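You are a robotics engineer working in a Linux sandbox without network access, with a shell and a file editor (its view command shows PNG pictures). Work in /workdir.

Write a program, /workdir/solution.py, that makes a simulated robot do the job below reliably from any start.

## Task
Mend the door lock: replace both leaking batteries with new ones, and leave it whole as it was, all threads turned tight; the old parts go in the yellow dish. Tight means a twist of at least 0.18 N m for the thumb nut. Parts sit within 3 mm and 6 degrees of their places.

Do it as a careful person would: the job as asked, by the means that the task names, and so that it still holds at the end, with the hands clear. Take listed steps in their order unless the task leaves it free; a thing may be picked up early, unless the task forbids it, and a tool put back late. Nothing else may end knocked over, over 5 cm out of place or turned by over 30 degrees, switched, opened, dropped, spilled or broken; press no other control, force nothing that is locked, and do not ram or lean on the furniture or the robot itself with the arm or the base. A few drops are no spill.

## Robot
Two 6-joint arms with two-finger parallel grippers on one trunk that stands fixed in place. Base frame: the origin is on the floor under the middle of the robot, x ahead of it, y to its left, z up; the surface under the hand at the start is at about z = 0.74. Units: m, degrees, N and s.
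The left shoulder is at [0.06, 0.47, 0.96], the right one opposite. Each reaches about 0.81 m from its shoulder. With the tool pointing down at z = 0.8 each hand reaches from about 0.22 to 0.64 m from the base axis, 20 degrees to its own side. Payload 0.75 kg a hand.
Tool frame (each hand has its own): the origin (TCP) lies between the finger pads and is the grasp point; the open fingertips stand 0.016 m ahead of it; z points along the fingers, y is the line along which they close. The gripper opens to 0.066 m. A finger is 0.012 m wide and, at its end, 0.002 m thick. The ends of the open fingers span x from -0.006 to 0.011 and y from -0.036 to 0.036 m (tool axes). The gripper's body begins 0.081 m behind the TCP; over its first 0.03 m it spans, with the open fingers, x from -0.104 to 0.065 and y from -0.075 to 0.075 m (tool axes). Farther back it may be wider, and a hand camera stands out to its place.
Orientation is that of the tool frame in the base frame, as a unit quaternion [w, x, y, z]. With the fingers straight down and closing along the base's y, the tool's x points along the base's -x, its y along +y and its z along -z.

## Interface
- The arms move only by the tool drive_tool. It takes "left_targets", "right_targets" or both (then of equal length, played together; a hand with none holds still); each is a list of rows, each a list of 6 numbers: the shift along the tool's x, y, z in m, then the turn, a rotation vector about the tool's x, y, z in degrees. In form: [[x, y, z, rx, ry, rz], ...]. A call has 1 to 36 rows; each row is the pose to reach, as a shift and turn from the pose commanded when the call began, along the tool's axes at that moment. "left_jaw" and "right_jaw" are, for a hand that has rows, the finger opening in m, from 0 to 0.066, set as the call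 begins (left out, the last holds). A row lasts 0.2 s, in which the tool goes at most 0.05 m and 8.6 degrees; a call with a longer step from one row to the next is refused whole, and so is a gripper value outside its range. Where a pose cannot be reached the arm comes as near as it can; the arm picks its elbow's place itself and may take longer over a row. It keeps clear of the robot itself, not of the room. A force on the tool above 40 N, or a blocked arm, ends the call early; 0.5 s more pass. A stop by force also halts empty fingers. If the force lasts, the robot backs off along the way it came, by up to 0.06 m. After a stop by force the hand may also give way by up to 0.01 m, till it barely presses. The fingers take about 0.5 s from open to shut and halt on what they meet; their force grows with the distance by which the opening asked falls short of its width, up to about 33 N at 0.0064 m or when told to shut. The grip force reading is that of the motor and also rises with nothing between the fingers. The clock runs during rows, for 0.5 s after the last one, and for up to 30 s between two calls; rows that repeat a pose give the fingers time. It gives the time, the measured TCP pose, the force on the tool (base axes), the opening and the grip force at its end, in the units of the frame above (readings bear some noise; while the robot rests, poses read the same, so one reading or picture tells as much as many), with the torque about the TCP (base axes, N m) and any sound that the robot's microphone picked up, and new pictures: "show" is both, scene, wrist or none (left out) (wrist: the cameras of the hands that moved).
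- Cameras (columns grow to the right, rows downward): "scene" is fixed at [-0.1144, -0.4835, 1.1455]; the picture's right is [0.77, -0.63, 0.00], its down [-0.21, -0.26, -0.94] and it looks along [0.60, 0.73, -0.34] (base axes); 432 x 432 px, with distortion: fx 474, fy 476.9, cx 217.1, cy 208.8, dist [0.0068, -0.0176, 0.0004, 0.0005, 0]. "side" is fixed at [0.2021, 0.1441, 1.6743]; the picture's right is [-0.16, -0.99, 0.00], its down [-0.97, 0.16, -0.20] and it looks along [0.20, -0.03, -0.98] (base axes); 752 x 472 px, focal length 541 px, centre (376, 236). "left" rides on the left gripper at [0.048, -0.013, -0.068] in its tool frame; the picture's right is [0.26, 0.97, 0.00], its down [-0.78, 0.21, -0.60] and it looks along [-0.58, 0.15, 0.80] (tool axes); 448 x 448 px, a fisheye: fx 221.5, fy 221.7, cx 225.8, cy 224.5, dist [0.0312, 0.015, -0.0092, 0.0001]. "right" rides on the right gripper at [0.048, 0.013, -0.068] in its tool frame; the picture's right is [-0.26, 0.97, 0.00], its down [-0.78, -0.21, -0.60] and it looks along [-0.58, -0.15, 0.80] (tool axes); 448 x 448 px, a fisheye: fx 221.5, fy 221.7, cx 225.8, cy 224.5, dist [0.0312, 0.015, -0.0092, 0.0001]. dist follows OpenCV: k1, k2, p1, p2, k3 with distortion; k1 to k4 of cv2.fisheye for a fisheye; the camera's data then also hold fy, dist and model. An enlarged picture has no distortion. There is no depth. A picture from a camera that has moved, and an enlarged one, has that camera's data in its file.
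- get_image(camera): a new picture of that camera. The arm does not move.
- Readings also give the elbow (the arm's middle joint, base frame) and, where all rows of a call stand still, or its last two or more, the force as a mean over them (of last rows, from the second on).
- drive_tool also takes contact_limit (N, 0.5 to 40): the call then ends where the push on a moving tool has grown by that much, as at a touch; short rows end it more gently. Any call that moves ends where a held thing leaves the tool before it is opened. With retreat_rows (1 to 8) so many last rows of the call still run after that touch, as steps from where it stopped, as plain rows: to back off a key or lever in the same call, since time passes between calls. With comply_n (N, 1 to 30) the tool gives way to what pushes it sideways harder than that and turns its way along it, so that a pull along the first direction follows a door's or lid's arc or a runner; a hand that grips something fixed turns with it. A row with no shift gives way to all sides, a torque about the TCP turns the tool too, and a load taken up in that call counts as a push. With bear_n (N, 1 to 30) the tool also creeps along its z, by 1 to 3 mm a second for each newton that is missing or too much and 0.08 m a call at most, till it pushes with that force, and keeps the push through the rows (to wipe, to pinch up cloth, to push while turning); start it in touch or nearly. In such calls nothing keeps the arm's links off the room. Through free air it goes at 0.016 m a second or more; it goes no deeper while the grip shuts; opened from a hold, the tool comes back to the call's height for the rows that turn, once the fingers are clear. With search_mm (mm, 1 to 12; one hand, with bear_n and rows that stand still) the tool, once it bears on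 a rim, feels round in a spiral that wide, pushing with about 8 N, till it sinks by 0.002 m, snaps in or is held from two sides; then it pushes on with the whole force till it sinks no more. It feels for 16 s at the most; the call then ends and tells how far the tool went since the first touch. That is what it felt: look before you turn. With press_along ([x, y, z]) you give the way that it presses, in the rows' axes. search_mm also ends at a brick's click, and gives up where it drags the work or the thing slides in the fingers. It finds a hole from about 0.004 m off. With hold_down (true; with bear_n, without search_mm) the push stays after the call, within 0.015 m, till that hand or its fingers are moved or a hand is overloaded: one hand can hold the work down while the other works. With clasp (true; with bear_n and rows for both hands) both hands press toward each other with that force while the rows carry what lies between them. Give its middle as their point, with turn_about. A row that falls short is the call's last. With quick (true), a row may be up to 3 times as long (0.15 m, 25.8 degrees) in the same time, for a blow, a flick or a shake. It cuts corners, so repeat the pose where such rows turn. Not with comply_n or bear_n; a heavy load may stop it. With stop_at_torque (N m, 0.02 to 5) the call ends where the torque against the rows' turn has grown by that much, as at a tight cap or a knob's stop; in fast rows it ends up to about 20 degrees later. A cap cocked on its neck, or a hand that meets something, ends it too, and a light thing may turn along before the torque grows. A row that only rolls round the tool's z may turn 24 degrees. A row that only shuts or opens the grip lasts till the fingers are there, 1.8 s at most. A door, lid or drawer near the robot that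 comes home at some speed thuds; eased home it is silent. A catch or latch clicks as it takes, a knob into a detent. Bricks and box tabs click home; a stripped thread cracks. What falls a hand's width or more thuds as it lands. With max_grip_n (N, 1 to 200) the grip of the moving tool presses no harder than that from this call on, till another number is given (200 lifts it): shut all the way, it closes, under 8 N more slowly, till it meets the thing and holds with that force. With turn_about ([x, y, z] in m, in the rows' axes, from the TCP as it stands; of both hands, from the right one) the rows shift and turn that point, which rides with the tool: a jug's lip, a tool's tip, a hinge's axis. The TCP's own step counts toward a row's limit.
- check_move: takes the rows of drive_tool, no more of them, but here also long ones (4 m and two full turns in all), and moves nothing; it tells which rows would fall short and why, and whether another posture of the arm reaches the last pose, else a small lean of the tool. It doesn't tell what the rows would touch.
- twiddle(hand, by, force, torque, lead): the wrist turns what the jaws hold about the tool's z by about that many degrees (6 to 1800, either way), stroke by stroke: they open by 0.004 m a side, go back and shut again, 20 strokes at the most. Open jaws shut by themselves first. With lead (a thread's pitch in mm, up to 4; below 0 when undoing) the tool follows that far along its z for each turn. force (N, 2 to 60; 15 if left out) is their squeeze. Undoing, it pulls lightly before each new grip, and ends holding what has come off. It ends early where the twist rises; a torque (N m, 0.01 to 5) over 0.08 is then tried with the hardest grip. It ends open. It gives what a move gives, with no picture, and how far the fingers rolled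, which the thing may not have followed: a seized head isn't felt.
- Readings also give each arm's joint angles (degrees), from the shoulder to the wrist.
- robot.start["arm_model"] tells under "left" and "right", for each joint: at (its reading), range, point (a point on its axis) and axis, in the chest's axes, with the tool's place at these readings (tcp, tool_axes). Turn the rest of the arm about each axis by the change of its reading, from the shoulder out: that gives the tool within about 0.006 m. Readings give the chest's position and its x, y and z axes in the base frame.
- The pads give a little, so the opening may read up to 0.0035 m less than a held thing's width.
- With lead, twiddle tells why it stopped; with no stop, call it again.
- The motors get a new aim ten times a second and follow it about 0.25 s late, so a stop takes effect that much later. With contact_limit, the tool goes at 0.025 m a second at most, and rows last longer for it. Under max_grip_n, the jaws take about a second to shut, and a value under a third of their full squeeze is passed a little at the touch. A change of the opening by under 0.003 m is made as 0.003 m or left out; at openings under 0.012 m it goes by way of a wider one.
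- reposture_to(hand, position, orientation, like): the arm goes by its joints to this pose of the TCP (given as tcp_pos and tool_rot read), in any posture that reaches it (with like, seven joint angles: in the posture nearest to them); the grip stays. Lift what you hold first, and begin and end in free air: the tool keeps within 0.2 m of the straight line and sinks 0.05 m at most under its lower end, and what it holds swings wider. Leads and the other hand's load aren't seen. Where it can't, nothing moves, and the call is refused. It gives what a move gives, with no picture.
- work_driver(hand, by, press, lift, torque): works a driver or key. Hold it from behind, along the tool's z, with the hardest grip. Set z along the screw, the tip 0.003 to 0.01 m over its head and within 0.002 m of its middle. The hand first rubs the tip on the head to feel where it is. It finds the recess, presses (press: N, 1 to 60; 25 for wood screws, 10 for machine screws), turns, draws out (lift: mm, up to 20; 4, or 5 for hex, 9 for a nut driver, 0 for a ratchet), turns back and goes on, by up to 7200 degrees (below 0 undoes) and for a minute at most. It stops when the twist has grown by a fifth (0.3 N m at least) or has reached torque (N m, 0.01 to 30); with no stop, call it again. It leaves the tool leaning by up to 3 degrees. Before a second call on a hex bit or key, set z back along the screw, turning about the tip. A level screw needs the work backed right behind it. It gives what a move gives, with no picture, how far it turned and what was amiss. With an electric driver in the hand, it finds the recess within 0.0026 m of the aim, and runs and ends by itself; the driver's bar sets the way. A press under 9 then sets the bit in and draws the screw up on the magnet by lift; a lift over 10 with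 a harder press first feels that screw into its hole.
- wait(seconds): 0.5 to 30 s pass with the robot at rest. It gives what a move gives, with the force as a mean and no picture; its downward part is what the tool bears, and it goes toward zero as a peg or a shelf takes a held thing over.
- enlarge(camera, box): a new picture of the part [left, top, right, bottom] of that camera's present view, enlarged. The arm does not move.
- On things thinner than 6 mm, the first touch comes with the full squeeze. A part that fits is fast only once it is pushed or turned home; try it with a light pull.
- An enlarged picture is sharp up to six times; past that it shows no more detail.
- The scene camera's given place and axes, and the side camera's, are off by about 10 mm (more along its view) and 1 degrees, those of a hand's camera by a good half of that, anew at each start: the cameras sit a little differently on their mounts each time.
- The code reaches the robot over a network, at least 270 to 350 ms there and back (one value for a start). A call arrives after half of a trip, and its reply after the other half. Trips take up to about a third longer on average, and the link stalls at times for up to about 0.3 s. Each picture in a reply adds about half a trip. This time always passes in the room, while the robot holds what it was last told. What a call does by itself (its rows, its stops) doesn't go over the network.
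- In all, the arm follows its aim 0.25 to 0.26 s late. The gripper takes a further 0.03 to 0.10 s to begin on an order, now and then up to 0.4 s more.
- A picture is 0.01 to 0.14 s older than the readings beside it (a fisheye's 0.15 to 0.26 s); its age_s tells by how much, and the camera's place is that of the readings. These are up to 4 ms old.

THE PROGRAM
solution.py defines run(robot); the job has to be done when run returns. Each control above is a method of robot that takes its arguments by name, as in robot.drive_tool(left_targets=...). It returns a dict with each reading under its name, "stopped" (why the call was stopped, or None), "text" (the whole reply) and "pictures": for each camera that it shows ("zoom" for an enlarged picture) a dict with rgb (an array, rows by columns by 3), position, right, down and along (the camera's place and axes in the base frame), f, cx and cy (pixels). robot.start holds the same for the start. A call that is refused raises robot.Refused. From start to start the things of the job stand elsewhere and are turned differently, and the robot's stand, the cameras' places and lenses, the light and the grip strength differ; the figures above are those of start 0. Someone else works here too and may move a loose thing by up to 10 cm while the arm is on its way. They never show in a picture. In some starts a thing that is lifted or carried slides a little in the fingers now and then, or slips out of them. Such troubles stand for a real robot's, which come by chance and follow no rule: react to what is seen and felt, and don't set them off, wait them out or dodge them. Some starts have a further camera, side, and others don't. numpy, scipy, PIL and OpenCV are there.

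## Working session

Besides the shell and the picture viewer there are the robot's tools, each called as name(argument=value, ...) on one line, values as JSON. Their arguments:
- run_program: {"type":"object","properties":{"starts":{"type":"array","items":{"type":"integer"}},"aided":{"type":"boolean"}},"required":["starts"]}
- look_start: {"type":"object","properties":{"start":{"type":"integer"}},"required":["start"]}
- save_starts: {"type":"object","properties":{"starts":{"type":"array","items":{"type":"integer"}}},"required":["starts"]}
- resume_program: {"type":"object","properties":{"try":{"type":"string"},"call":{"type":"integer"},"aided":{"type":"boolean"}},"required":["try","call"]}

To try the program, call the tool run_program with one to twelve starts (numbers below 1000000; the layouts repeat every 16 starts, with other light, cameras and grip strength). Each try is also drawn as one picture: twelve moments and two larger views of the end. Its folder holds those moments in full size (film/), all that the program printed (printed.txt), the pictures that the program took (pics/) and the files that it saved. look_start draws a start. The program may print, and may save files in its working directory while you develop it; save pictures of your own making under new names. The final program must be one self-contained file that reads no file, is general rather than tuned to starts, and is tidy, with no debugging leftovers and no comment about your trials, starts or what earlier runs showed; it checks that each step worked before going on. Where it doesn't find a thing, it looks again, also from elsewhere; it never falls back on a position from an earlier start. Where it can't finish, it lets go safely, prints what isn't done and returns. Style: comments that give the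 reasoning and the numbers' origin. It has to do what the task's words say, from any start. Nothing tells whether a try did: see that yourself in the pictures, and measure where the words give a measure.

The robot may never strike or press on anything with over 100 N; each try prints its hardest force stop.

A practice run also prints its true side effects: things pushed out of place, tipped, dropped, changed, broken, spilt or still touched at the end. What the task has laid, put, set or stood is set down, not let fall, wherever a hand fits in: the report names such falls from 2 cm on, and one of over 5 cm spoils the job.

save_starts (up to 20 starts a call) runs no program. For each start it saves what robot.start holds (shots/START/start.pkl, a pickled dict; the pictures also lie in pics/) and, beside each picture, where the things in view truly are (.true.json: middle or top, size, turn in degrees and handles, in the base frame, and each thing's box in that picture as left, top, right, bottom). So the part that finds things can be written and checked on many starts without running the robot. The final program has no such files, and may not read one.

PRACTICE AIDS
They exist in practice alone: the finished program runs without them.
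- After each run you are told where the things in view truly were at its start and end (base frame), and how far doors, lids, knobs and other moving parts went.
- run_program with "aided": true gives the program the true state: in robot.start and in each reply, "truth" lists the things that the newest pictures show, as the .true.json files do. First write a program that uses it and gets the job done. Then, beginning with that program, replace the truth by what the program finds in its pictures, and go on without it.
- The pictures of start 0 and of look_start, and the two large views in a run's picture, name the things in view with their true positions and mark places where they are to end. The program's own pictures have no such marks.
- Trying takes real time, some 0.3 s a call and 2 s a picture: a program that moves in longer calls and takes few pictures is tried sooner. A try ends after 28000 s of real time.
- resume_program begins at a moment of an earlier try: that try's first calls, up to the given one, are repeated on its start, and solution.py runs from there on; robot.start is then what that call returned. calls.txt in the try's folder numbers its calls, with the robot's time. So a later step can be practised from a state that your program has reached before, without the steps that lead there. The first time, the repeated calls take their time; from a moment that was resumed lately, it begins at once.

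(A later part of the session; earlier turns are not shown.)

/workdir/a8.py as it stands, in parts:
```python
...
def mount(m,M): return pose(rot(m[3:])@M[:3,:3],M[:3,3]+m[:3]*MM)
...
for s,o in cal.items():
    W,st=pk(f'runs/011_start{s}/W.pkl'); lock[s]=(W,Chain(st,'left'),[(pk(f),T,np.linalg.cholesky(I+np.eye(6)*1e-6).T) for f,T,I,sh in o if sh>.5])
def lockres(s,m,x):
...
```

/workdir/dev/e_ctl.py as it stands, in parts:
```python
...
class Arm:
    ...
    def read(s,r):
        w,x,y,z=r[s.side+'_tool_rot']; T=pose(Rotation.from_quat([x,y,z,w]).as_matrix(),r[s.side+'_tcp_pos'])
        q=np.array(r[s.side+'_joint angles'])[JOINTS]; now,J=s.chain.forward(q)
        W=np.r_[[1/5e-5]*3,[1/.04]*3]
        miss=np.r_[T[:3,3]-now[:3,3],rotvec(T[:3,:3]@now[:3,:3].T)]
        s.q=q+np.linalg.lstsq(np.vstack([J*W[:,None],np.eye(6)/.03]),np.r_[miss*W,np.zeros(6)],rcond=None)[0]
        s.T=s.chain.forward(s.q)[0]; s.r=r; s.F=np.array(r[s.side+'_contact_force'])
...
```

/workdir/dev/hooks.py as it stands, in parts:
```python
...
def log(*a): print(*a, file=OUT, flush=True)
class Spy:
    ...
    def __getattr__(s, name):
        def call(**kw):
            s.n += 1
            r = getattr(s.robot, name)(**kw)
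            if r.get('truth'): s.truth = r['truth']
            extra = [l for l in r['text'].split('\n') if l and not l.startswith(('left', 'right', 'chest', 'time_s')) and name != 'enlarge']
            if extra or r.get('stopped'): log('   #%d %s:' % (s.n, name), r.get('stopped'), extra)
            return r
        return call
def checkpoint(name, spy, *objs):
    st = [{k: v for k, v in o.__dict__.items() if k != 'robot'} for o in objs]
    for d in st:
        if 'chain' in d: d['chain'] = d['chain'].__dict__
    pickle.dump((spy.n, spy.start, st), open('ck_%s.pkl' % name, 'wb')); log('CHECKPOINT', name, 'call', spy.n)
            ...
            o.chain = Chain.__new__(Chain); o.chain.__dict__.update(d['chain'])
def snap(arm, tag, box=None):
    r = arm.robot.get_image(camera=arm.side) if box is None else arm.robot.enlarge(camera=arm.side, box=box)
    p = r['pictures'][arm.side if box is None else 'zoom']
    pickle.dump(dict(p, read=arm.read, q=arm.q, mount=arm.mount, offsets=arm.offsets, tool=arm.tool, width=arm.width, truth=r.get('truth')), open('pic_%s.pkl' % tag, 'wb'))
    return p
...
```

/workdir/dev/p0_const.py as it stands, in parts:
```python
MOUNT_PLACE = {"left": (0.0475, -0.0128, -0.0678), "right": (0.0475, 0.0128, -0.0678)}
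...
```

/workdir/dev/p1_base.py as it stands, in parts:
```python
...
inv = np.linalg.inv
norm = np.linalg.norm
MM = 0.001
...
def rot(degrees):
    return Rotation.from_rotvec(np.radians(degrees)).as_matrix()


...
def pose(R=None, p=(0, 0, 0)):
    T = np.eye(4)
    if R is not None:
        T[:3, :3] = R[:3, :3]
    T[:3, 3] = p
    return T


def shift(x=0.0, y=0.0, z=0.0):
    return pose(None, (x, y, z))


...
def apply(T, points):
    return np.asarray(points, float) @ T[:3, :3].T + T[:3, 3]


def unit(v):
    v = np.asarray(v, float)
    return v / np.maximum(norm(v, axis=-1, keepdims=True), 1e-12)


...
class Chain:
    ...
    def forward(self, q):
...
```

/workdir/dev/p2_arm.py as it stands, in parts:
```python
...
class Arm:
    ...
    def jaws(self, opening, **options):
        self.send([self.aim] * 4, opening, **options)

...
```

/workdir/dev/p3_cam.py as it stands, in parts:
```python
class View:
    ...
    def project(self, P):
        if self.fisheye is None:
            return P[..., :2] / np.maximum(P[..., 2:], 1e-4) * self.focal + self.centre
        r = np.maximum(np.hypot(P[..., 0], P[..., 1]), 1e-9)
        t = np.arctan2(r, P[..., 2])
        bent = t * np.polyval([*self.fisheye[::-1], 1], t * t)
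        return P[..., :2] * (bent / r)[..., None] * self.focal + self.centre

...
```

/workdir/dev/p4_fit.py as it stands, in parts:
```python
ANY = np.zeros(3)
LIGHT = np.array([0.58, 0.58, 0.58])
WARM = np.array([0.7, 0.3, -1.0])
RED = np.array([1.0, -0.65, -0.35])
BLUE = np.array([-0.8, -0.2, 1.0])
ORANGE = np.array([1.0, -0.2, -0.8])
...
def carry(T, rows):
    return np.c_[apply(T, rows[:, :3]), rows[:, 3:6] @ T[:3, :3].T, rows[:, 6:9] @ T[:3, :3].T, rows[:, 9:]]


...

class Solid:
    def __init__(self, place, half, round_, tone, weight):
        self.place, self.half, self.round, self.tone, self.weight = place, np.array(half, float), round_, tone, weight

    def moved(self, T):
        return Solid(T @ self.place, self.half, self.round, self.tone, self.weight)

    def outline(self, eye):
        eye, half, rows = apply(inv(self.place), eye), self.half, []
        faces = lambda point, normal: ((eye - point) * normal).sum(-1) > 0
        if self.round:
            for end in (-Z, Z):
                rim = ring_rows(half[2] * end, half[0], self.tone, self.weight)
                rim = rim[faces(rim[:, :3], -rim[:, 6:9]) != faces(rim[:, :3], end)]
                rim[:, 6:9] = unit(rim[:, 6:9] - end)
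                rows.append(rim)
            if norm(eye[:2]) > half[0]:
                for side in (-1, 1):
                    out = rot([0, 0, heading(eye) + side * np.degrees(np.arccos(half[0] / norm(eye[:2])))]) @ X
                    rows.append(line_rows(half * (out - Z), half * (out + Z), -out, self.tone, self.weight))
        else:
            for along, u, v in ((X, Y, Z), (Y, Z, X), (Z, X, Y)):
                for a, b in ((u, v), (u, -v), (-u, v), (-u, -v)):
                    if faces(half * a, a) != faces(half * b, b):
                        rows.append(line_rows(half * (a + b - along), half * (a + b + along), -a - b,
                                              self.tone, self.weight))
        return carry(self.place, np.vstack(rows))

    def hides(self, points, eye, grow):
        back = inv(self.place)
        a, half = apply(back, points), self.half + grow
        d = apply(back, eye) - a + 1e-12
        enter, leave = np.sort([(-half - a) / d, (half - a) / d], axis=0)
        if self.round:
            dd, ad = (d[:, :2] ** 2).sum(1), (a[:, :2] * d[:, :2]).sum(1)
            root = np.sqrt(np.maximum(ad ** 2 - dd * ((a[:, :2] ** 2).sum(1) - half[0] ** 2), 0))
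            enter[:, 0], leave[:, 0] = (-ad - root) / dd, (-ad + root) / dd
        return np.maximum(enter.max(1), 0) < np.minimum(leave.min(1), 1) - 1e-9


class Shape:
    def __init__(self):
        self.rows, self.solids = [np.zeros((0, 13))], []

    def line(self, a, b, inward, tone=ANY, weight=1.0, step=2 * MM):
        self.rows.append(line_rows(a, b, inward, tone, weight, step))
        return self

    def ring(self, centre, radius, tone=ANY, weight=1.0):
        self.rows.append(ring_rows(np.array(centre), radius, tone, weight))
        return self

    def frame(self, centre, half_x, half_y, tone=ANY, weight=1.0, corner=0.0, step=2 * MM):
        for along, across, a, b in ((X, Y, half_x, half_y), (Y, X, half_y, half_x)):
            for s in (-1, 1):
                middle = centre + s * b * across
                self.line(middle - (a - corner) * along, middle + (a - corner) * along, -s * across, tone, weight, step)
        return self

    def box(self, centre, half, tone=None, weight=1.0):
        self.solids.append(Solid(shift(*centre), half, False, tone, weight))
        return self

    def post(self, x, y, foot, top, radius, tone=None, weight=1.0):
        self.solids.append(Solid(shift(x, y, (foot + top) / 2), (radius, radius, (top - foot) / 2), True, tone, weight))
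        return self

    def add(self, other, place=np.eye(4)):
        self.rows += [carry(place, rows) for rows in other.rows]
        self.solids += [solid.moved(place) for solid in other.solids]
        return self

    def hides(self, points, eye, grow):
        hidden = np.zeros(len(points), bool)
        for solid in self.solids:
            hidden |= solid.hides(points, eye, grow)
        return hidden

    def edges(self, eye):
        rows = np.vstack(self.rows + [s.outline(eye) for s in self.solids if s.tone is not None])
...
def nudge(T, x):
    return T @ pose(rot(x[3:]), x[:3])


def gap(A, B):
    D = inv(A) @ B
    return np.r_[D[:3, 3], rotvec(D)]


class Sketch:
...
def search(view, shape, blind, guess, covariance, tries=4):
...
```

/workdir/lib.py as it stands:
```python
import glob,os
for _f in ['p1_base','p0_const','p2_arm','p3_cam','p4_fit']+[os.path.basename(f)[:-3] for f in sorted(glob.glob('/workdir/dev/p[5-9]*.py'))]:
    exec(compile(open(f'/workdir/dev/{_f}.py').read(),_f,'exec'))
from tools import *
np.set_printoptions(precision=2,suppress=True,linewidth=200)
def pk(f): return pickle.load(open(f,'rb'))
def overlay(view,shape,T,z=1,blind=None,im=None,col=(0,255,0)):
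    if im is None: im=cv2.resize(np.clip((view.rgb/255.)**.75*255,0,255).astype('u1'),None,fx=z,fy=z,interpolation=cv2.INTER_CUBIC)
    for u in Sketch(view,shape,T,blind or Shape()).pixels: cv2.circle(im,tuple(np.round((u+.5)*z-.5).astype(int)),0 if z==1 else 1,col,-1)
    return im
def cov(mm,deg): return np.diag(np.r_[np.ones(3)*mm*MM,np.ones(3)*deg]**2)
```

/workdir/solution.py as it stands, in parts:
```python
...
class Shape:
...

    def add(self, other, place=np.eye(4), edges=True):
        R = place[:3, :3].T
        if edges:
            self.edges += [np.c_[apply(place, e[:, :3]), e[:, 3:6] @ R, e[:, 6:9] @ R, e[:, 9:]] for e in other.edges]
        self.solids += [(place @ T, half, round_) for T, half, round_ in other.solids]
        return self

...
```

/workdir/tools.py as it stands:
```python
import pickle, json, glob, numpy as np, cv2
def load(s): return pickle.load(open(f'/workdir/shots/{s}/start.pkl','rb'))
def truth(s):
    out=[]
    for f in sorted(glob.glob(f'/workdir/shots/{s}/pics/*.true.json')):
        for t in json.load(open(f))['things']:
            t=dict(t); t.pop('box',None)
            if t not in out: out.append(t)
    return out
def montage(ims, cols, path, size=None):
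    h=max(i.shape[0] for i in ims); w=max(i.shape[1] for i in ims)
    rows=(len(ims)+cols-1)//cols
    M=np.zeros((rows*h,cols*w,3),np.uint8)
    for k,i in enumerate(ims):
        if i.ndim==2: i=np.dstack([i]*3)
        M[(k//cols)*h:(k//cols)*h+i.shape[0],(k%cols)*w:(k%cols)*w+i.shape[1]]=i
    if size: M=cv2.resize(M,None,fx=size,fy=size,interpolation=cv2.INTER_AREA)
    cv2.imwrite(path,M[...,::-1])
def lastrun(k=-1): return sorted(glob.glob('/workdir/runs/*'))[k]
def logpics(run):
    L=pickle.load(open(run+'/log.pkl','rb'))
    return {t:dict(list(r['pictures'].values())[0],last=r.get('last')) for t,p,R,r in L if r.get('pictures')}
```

View /workdir/m.png

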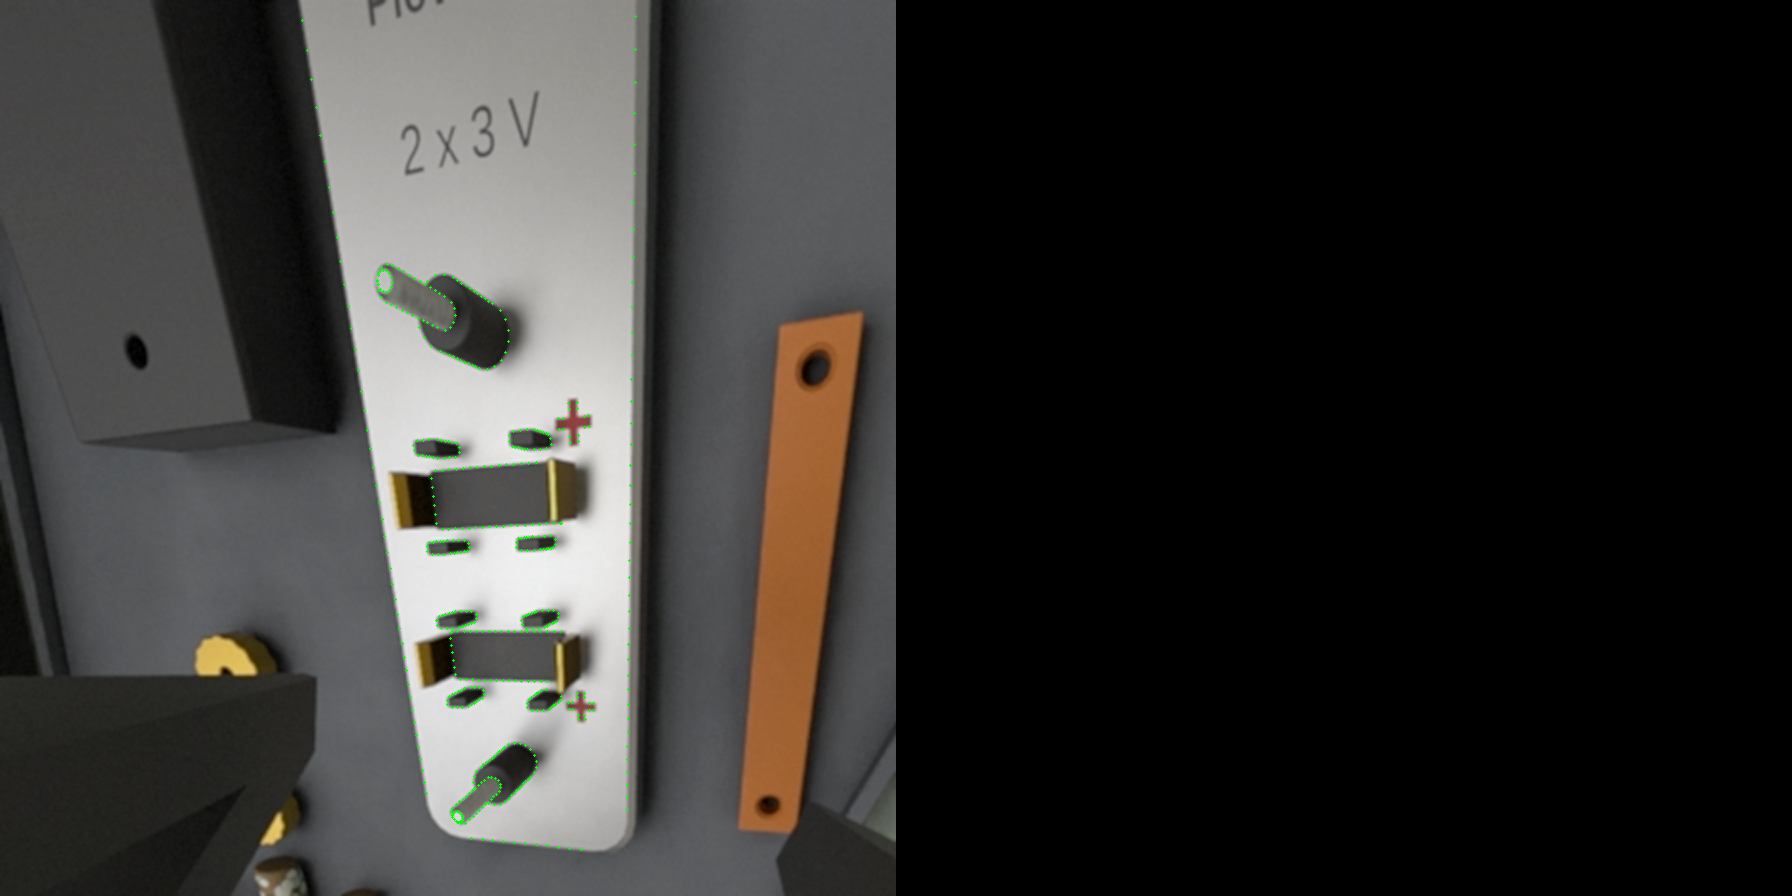

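```bash
cd /workdir && python3 - <<'EOF'
s=open('dev/p4_fit.py').read()
a=s.index("class Solid:"); b=s.index("    def outline")
s=s[:a]+'''class Solid:
    def __init__(self, place, planes, half=None, round_=False, tone=None, weight=1.0):
        self.place, self.planes, self.half, self.round, self.tone, self.weight = place, planes, half, round_, tone, weight

    def moved(self, T):
        return Solid(T @ self.place, self.planes, self.half, self.round, self.tone, self.weight)

    def heights(self, points):
        return apply(inv(self.place), points) @ self.planes[:, :3].T - self.planes[:, 3]

    def hides(self, points, eye, grow):
        a, b = self.heights(points) - grow, self.heights(eye) - grow
        t = a / np.where(a == b, 1e-12, a - b)
        return np.where(a >= b, t, 0).max(1) < np.where(a < b, t, 1).min(1).clip(max=1)

'''+s[b:]
a=s.index("    def hides(self, points, eye, grow):\n        back"); b=s.index("class Shape:")
s=s[:a].rstrip()+"\n\n\n"+s[b:]
a=s.index("    def box("); b=s.index("    def add(")
s=s[:a]+'''    def box(self, centre, half, tone=None, weight=1.0):
        planes = np.c_[np.r_[np.eye(3), -np.eye(3)], np.tile(half, 2)]
        self.solids.append(Solid(shift(*centre), planes, np.array(half), False, tone, weight))
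        return self

    def post(self, x, y, foot, top, radius, tone=None, weight=1.0):
        t, half = np.arange(24) * np.pi / 12, np.array([radius, radius, (top - foot) / 2])
        planes = np.r_[np.c_[np.cos(t), np.sin(t), 0 * t, np.full(24, 0.995 * radius)], [[*Z, half[2]], [*-Z, half[2]]]]
        self.solids.append(Solid(shift(x, y, (foot + top) / 2), planes, half, True, tone, weight))
        return self

    def wedge(self, *faces):
        planes = np.array([[*unit(normal), unit(normal) @ point] for point, normal in faces])
        self.solids.append(Solid(np.eye(4), planes))
        return self

    def clearance(self, points):
        return np.min([solid.heights(points).max(1) for solid in self.solids], axis=0)

'''+s[b:]
s=s.replace("np.where(a >= b, t, 0).max(1) <","np.where(a >= b, t, 0).max(1).clip(min=0) <")
open('dev/p4_fit.py','w').write(s)
EOF
cat > dev/p5_shapes.py <<'EOF'


TIP = 0.016
PAD = 3.2 * MM
STUD_X, BAY_X = 0.05, 0.019
PILLAR_TOP, STUD_TOP, COVER_TOP, CELL_SEAT = 0.021, 0.043, 0.034, 0.011
CELL_RADIUS, CELL_HALF = 8.5 * MM, 0.017
NUT_RADIUS, NUT_HEIGHT = 12.6 * MM, 0.014
PLATE_HEIGHT = 0.016
TABLE_Z, TRAY_Z = 0.74, 0.746


def fingers(width):
    shape = Shape()
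    for s in (-1, 1):
        front, back = np.array([8.13 * MM, s * width / 2, TIP]), np.array([-1.75 * MM, s * width / 2, TIP])
        outer = front + [0.23 * MM, s * 1.28 * MM, 0]
        shape.line(front, back, s * Y, -LIGHT, step=0.6 * MM)
        shape.line(back, back + 0.03 * np.array([-0.139, 0, -1]), X + s * Y, -LIGHT)
        shape.line(outer, outer + 0.022 * np.array([0.211, s * 0.406, -1]), -X - s * Y, -LIGHT, step=1 * MM)
        shape.wedge((front, Z), (front, -s * Y), (back, [-1, 0, 0.139]), (outer, [1, 0, 0.211]),
                    (outer, [0, s, 0.406]), (-0.08 * Z, -Z))
    return shape


def lock_shape():
    shape = Shape().frame(-0.057 * X, 0.135, 0.034, LIGHT, 0.7, 0.012, 3 * MM)
    shape.box((-0.057, 0, -PLATE_HEIGHT / 2), (0.135, 0.034, PLATE_HEIGHT / 2))
    shape.post(-0.15, 0, 0, 0.048, 0.014).box((-0.15, 0.048, 0.042), (0.011, 0.056, 0.006))
    for s in (-1, 1):
        plus = np.array([s * 32.5, 20.5, 0]) * MM
        for along in (X, -X, Y, -Y):
            for across in (np.cross(along, Z), np.cross(Z, along)):
                shape.line(plus + (1.6 * along + across) * MM, plus + (4.5 * along + across) * MM, -across, RED)
        shape.post(s * STUD_X, 0, 0, PILLAR_TOP, 5.9 * MM, -LIGHT)
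        shape.post(s * STUD_X, 0, PILLAR_TOP, STUD_TOP - 1.5 * MM, 2.5 * MM, ANY)
        shape.ring((s * STUD_X, 0, STUD_TOP), 1.45 * MM, LIGHT)
        shape.box((s * BAY_X, 0, 1.2 * MM), (6.4 * MM, 0.017, 1.2 * MM), -LIGHT)
        for end in (-1, 1):
            shape.box((s * BAY_X, end * 0.0192, 0.009), (0.006, 0.002, 0.009))
            for side in (-1, 1):
                shape.box((s * BAY_X + side * 10.4 * MM, end * 0.012, 6.5 * MM), (1.3 * MM, 2.8 * MM, 6.5 * MM), -LIGHT)
    return shape


def cell_shape(body):
    upright = Shape().post(0, 0, -CELL_HALF, 0.009, CELL_RADIUS, body, 2).post(0, 0, 0.009, CELL_HALF, CELL_RADIUS, RED, 2)
    return Shape().add(upright, pose(rot([0, 90, 0])))


LOCK = lock_shape()
NUT = Shape().ring(NUT_HEIGHT * Z, 2.9 * MM, -LIGHT).post(0, 0, 0, NUT_HEIGHT, NUT_RADIUS, WARM)
COVER = Shape().frame(COVER_TOP * Z, 0.066, 0.029, corner=1.5 * MM).box(COVER_TOP / 2 * Z, (0.066, 0.029, COVER_TOP / 2))
STRAP = Shape().box(4.5 * MM * Z, (0.058, 0.008, 4.5 * MM), ORANGE)
for stud in (-STUD_X, STUD_X):
    COVER.ring((stud, 0, COVER_TOP), 3.5 * MM, -LIGHT)
    STRAP.ring((stud, 0, 9 * MM), 3.6 * MM, -LIGHT, 0.5)
FRESH, LEAKING = cell_shape(BLUE), cell_shape(WARM)
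DISH = Shape().box(0.0125 * Z, (0.06, 0.045, 0.0125), WARM)
EOF
cat > dev/p6_scene.py <<'EOF'


def spread(xy, z, tilt, yaw):
    return np.array([xy * MM, xy * MM, z * MM, tilt, tilt, yaw])


class Thing:
    def __init__(self, name, shape):
        self.name, self.shape = name, shape
        self.place, self.holder = None, None

    @property
    def world(self):
        if isinstance(self.holder, Arm):
            return self.holder.tool @ self.place
        return self.place if self.holder is None else self.holder.world @ self.place


class Scene:
    def __init__(self, robot):
        self.robot = robot
        self.left, self.right = Arm(robot, "left"), Arm(robot, "right")
        self.slots, self.P, self.last_look = {}, np.zeros((0, 0)), {}
        for arm in (self.left, self.right):
            self.reset(arm, np.r_[1.0, 1.0, 1.0, 2.5, 2.5, 2.5, spread(6, 6, 0.5, 0.5)])

    @property
    def things(self):
        return [key for key in self.slots if isinstance(key, Thing) and key.place is not None]

    def reset(self, key, doubt):
        if key not in self.slots:
            self.slots[key] = len(self.P) + np.arange(len(doubt))
            self.P = block_diag(self.P, np.eye(len(doubt)))
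        self.P[self.slots[key]] = self.P[:, self.slots[key]] = 0
        self.loosen(key, doubt)

    def loosen(self, key, doubt):
        i = self.slots[key][:len(doubt)]
        self.P[i, i] += np.square(doubt)

    def put(self, thing, place, doubt, holder=None):
        thing.place, thing.holder = place, holder
        self.reset(thing, doubt)

    def relative(self, arm, thing, x):
        tool = arm.chain.forward(arm.q + arm.offsets + x[:6])[0]
        base = np.eye(4) if thing.holder is arm else inv(tool) @ thing.world @ inv(thing.place)
        return inv(nudge(arm.mount, x[6:12])) @ base @ nudge(thing.place, x[12:])

    def in_the_way(self, arm, but=()):
        blind = Shape().add(fingers(arm.width), inv(arm.mount))
        for thing in self.things:
            if thing not in but:
                blind.add(thing.shape, inv(arm.camera) @ thing.world)
        return blind

    def measure(self, arm, view, thing, least=0.5, shape=None, blind=None):
        guess = self.relative(arm, thing, np.zeros(18))
        H = np.array([gap(guess, self.relative(arm, thing, 1e-5 * e)) / 1e-5 for e in np.eye(18)]).T
        i = np.r_[self.slots[arm], self.slots[thing]]
        scatter = spread(0.03, 0.03, 0.03, 0.03) if thing.holder is arm else spread(0.15, 0.3, 0.15, 0.07)
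        S = H @ self.P[np.ix_(i, i)] @ H.T + np.diag(scatter ** 2)
        found = search(view, shape or thing.shape, blind or self.in_the_way(arm, [thing]), guess, S)
        report(self, arm, view, thing, shape, blind, guess, found)
        if found.share < least:
            return False
        gain = self.P[:, i] @ H.T @ inv(S)
        x = gain @ gap(guess, found.place)
        self.P -= gain @ (S - inv(inv(S) + found.information)) @ gain.T
        self.P = (self.P + self.P.T) / 2
        for key, i in self.slots.items():
            if isinstance(key, Arm):
                key.offsets, key.mount = key.offsets + x[i[:6]], nudge(key.mount, x[i[6:]])
            elif key.place is not None:
                key.place = nudge(key.place, x[i])
        return True

    def picture(self, arm, points=None):
        moved = norm(arm.q[:3] - self.last_look.get(arm, arm.q)[:3])
        self.loosen(arm, np.array([1, 1, 1, 3, 3, 3]) * (0.005 + 0.002 * moved))
        self.last_look[arm] = arm.q
        if points is None:
            reply = self.robot.get_image(camera=arm.side)
            return View(reply["pictures"][arm.side])
        lens = View(self.robot.start["pictures"][arm.side])
        pixels = lens.project(apply(inv(arm.camera), points))
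        size = np.array(lens.rgb.shape[1::-1])
        half = np.clip(np.ptp(pixels, axis=0).max() / 2, 40, 135)
        middle = np.clip((pixels.min(0) + pixels.max(0)) / 2, half, size - 1 - half)
        box = [int(v) for v in np.r_[middle - half, middle + half]]
        return View(self.robot.enlarge(camera=arm.side, box=box)["pictures"]["zoom"])

    def find_mount(self, arm):
        tips = Thing("fingers", None)
        for opening in (0.05, 0.02):
            arm.jaws(opening)
            tips.shape = fingers(arm.width)
            self.put(tips, np.eye(4), spread(0.05, 0.05, 0.05, 0.05), arm)
            view = self.picture(arm, apply(arm.tool, corners((PAD, 0, TIP), (0.017, opening / 2 + 0.02, 0))))
            seen = self.measure(arm, view, tips, 0.7, blind=Shape())
            tips.place = None
            if not seen:
                return False
        return True


def corners(centre, half):
    return np.array(centre) + np.array(half) * [[x, y, z] for x in (-1, 1) for y in (-1, 1) for z in (-1, 1)]
EOF
python3 - <<'EOF'
s=open('/workdir/dev/hooks.py').read()
a=s.index("def checkpoint"); b=s.index("def snap")
s=s[:a]+'''import io
class _P(pickle.Pickler):
    def persistent_id(s,o):
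        if isinstance(o,Spy): return ('spy',)
        if isinstance(o,type) and globals().get(o.__name__) is o and o.__module__==__name__: return ('name',o.__name__)
        if type(o).__name__=='Shape':
            for k in ('LOCK','NUT','COVER','STRAP','FRESH','LEAKING','DISH'):
                if globals()[k] is o: return ('name',k)
    def reducer_override(s,o):
        if type(o).__module__==__name__ and hasattr(o,'__dict__') and not isinstance(o,type): return (_new_object,(type(o),),o.__dict__)
        return NotImplemented
import copyreg
_new_object=copyreg._reconstructor
class _P(_P):
    def reducer_override(s,o):
        if type(o).__module__==__name__ and hasattr(o,'__dict__') and not isinstance(o,type): return (copyreg._reconstructor,(type(o),object,None),o.__dict__)
        return NotImplemented
def checkpoint(name, spy, obj):
    with open('ck_%s.pkl' % name, 'wb') as f: _P(f).dump((spy.n, spy.start, obj))
    log('CHECKPOINT', name, 'call', spy.n)
def restore(path, spy):
    class U(pickle.Unpickler):
        def persistent_load(s,p): return spy if p[0]=='spy' else globals()[p[1]]
    spy.n, spy.start, obj = U(open(path,'rb')).load()
    return obj
def restore_old(path, spy, *objs):
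    spy.n, spy.start, st = pickle.load(open(path, 'rb'))
    for o, d in zip(objs, st):
        o.__dict__.update(d); o.robot = spy
        o.chain = Chain.__new__(Chain); o.chain.__dict__.update(d['chain'])
_count=[0]
def report(scene, arm, view, thing, shape, blind, guess, found):
    n=scene.robot.n; _count[0]+=1; g=gap(guess,found.place)
    log('   see #%d %s %-10s share %.2f n %d moved %s %s' % (n, arm.side[0], thing.name, found.share, found.count, np.round(g[:3]*1000,1), np.round(g[3:],1)))
    im=np.clip((view.rgb/255.)**.75*255,0,255).astype('u1'); b=blind or scene.in_the_way(arm,[thing])
    for u in Sketch(view,shape or thing.shape,found.place,b).pixels: cv2.circle(im,tuple(np.round(u).astype(int)),0,(0,255,0),-1)
    cv2.putText(im,'%.2f'%found.share,(4,30),0,.5,(255,255,255),1)
    cv2.imwrite('see_%04d_%s.jpg'%(n,thing.name.replace(' ','_')),im[...,::-1],[1,92])
'''+s[b:]
s=s.replace("if extra or r.get('stopped'):","if name in('enlarge','get_image'): extra=[l for l in r['text'].split('\\n') if 'heard' in l]; pickle.dump(list(r['pictures'].values())[0],open('raw_%04d.pkl'%s.n,'wb'))\n            if extra or r.get('stopped'):")
open('/workdir/dev/hooks.py','w').write(s)
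EOF
cat > a12.py <<'EOF'
from lib import *
import time
ims=[]
def report(scene, arm, view, thing, shape, blind, guess, found):
    g=gap(guess,found.place); print('  ',thing.name,'%.2f'%found.share,found.count,g[:3]*1000,g[3:]); ims.append(overlay(view,shape or thing.shape,found.place,1,blind or scene.in_the_way(arm,[thing])))
for s in (0,12,21):
    W,st=pk(f'runs/011_start{s}/W.pkl')
    class Rb: start=st
    sc=Scene(Rb); L=sc.left; tips=Thing('f',None)
    for n in('L66','L30'):
        p=pk(f'runs/011_start{s}/pic_{n}.pkl'); L.q=p['q']; L.width=p['width']; tips.shape=fingers(L.width); sc.put(tips,np.eye(4),spread(.05,.05,.05,.05),L); sc.measure(L,View(p),tips,blind=Shape())
    tips.place=None; L.width=.066; print(s,(L.mount[:3,3]-MOUNT_PLACE['left'])*1000)
    lock=Thing('lock',Shape().add(LOCK)); sc.put(lock,W,spread(8,1.5,.1,3)); cover=Thing('c',COVER); sc.put(cover,np.eye(4),spread(1,.1,.1,1),lock)
    for x in(-.05,.05): lock.shape.add(NUT,shift(x,0,.034))
    t=time.time()
    for f in sorted(glob.glob(f'runs/011_start{s}/pic_v*.pkl'))[3::2]:
        p=pk(f); L.q=p['q']; sc.loosen(L,np.array([1,1,1,3,3,3])*.02); sc.measure(L,View(p),lock,.4)
    print(L.offsets,(L.mount[:3,3]-MOUNT_PLACE['left'])*1000,gap(W,lock.place)*[1000,1000,1000,1,1,1],time.time()-t)
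montage(ims[:4]+ims[11:15]+ims[22:26],4,'m.png')
EOF
python3 a12.py
```

```text
Traceback (most recent call last):
  File "/workdir/a12.py", line 11, in <module>
    p=pk(f'runs/011_start{s}/pic_{n}.pkl'); L.q=p['q']; L.width=p['width']; tips.shape=fingers(L.width); sc.put(tips,np.eye(4),spread(.05,.05,.05,.05),L); sc.measure(L,View(p),tips,blind=Shape())
                                                                                                                                                           ~~~~~~~~~~^^^^^^^^^^^^^^^^^^^^^^^^^^^^^^
  File "p6_scene", line 65, in measure
NameError: name 'report' is not defined. Did you mean: 'repr'?
```

View /workdir/m.png

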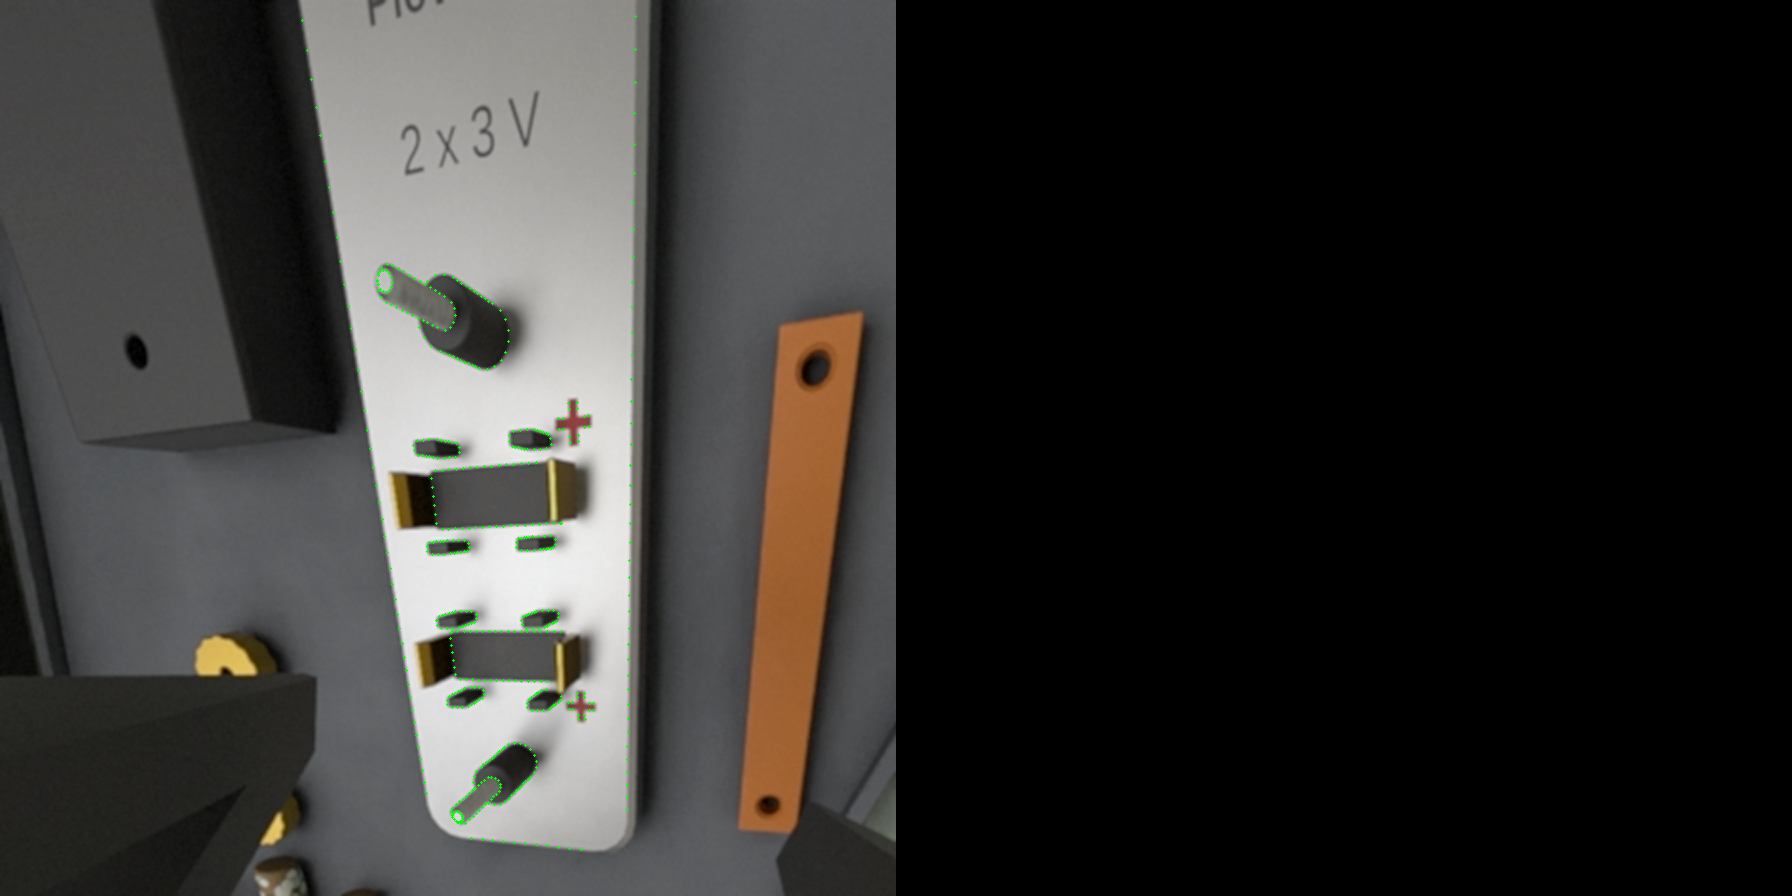

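```bash
cd /workdir && python3 - <<'EOF'
s=open('dev/p4_fit.py').read()
s=s.replace('''    def moved(self, T):
        return Solid(T @ self.place, self.planes, self.half, self.round, self.tone, self.weight)''','''    def moved(self, T, edges):
        return Solid(T @ self.place, self.planes, self.half, self.round, self.tone if edges else None, self.weight)''')
s=s.replace('''    def add(self, other, place=np.eye(4)):
        self.rows += [carry(place, rows) for rows in other.rows]
        self.solids += [solid.moved(place) for solid in other.solids]''','''    def add(self, other, place=np.eye(4), edges=True):
        self.rows += [carry(place, rows) for rows in other.rows if edges]
        self.solids += [solid.moved(place, edges) for solid in other.solids]''')
open('dev/p4_fit.py','w').write(s)
s=open('dev/p6_scene.py').read()
a=s.index("    def in_the_way"); b=s.index("        guess = self.relative")
s=s[:a]+'''    def shapes(self, arm, thing):
        own, others = Shape().add(thing.shape), Shape()
        if thing.name != "fingers":
            others.add(fingers(arm.width), inv(arm.mount), False)
        for other in self.things:
            if other.holder is thing:
                own.add(other.shape, other.place, other.shape is NUT)
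            elif other is not thing:
                others.add(other.shape, inv(arm.camera) @ other.world, False)
        return own, others

    def measure(self, arm, view, thing, least=0.5):
'''+s[b:]
s=s.replace("shape or thing.shape, blind or self.in_the_way(arm, [thing]), guess, S)","*self.shapes(arm, thing), guess, S)").replace("thing, shape, blind, guess, found","thing, guess, found").replace(", blind=Shape()","")
open('dev/p6_scene.py','w').write(s)
s=open('dev/hooks.py').read()
s=s.replace("thing, shape, blind, guess, found","thing, guess, found").replace("b=blind or scene.in_the_way(arm,[thing])","shape,b=scene.shapes(arm,thing)").replace("shape or thing.shape","shape")
open('dev/hooks.py','w').write(s)
s=open('a12.py').read()
s=s.replace("thing, shape, blind, guess, found","thing, guess, found").replace("overlay(view,shape or thing.shape,found.place,1,blind or scene.in_the_way(arm,[thing]))","overlay(view,scene.shapes(arm,thing)[0],found.place,1,scene.shapes(arm,thing)[1])").replace(",blind=Shape()","").replace("Thing('f'","Thing('fingers'").replace("for s in (0,12,21)","import lib; lib.report=report\nfor s in (0,12,21)").replace("lock.shape.add(NUT,shift(x,0,.034))","sc.put(Thing('n',NUT),shift(x,0,.034),spread(.1,.1,.1,.1),lock)")
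open('a12.py','w').write(s)
EOF
python3 a12.py
```

```text
   fingers 0.87 104 [ 7.65 -1.56 -6.61] [-0.22 -0.11  0.02]
   fingers 0.86 94 [0.01 0.07 0.14] [-0.08 -0.1   0.08]
0 [-7.91  1.77  6.27]
   lock 0.82 237 [  9.08 -13.26  -3.59] [-2.58 -2.38  2.27]
   lock 0.81 195 [ 0.75  0.32 -0.3 ] [ 0.03 -0.32  0.05]
   lock 0.73 225 [-0.59 -0.63  0.25] [-0.02 -0.02 -0.02]
   lock 0.82 252 [ 0.39 -0.26 -0.22] [-0.12 -0.06  0.04]
   lock 0.62 247 [ 0.46  0.12 -0.27] [-0.   -0.12  0.02]
   lock 0.77 205 [ 0.12  0.38 -0.23] [ 0.09  0.11 -0.06]
   lock 0.70 234 [-0.61  0.27 -0.03] [ 0.25  0.21 -0.08]
   lock 0.76 239 [-0.19  0.42  0.05] [ 0.09 -0.1   0.07]
   lock 0.54 224 [ 0.35 -0.08  0.43] [ 0.   -0.04 -0.03]
[ 0.58  0.27 -0.62 -2.96  2.11 -0.74] [-8.13  1.51  6.27] [-4.18 -0.14  0.32  0.03 -0.01  0.63] 1.4195621013641357
   fingers 0.94 110 [-2.16  3.19 15.18] [-1.29 -0.03 -0.42]
   fingers 0.87 105 [-0.06  0.09  0.5 ] [ 0.44 -0.23  0.28]
12 [  1.91  -2.28 -16.06]
   lock 0.74 221 [ 2.35 -1.97  2.71] [-0.71 -0.79  2.27]
   lock 0.71 211 [ 2.2   1.41 -3.01] [1.93 0.18 0.1 ]
   lock 0.81 213 [-1.11 -3.03 -0.46] [-1.04  0.16  0.13]
   lock 0.85 240 [1.6  0.02 0.6 ] [-0.38 -0.29 -0.1 ]
   lock 0.77 258 [ 0.34  0.62 -0.05] [-0.09 -0.33  0.05]
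   lock 0.68 252 [-0.61  1.08 -0.22] [ 0.42  0.13 -0.06]
   lock 0.66 253 [-0.08 -0.38 -0.06] [-0.12 -0.11 -0.03]
   lock 0.79 237 [-0.37  0.22 -0.07] [-0.09  0.04  0.04]
   lock 0.61 215 [-0.55  0.58 -0.15] [ 0.58  0.09 -0.06]
[ 0.54  0.06 -0.11  0.03  1.58 -2.62] [  2.06  -3.29 -15.42] [ 0.89 -7.64  0.49  0.02  0.08 -0.58] 1.3757116794586182
   fingers 0.90 107 [ 4.38 -2.99  0.61] [-0.1   0.2  -0.15]
   fingers 0.87 101 [-0.02  0.26  0.32] [ 0.39 -0.17  0.28]
21 [-4.37  2.32 -0.85]
   lock 0.76 279 [-11.47   8.74   6.99] [ 1.37  2.51 -3.18]
   lock 0.65 204 [ 2.33 -1.02 -0.95] [-0.69  0.05  0.05]
[-0.67  0.7  -0.49  1.82 -1.97  2.53] [-4.26  2.04 -0.75] [ 6.18  5.35 -0.2   0.03 -0.02  0.26] 0.36785149574279785
```

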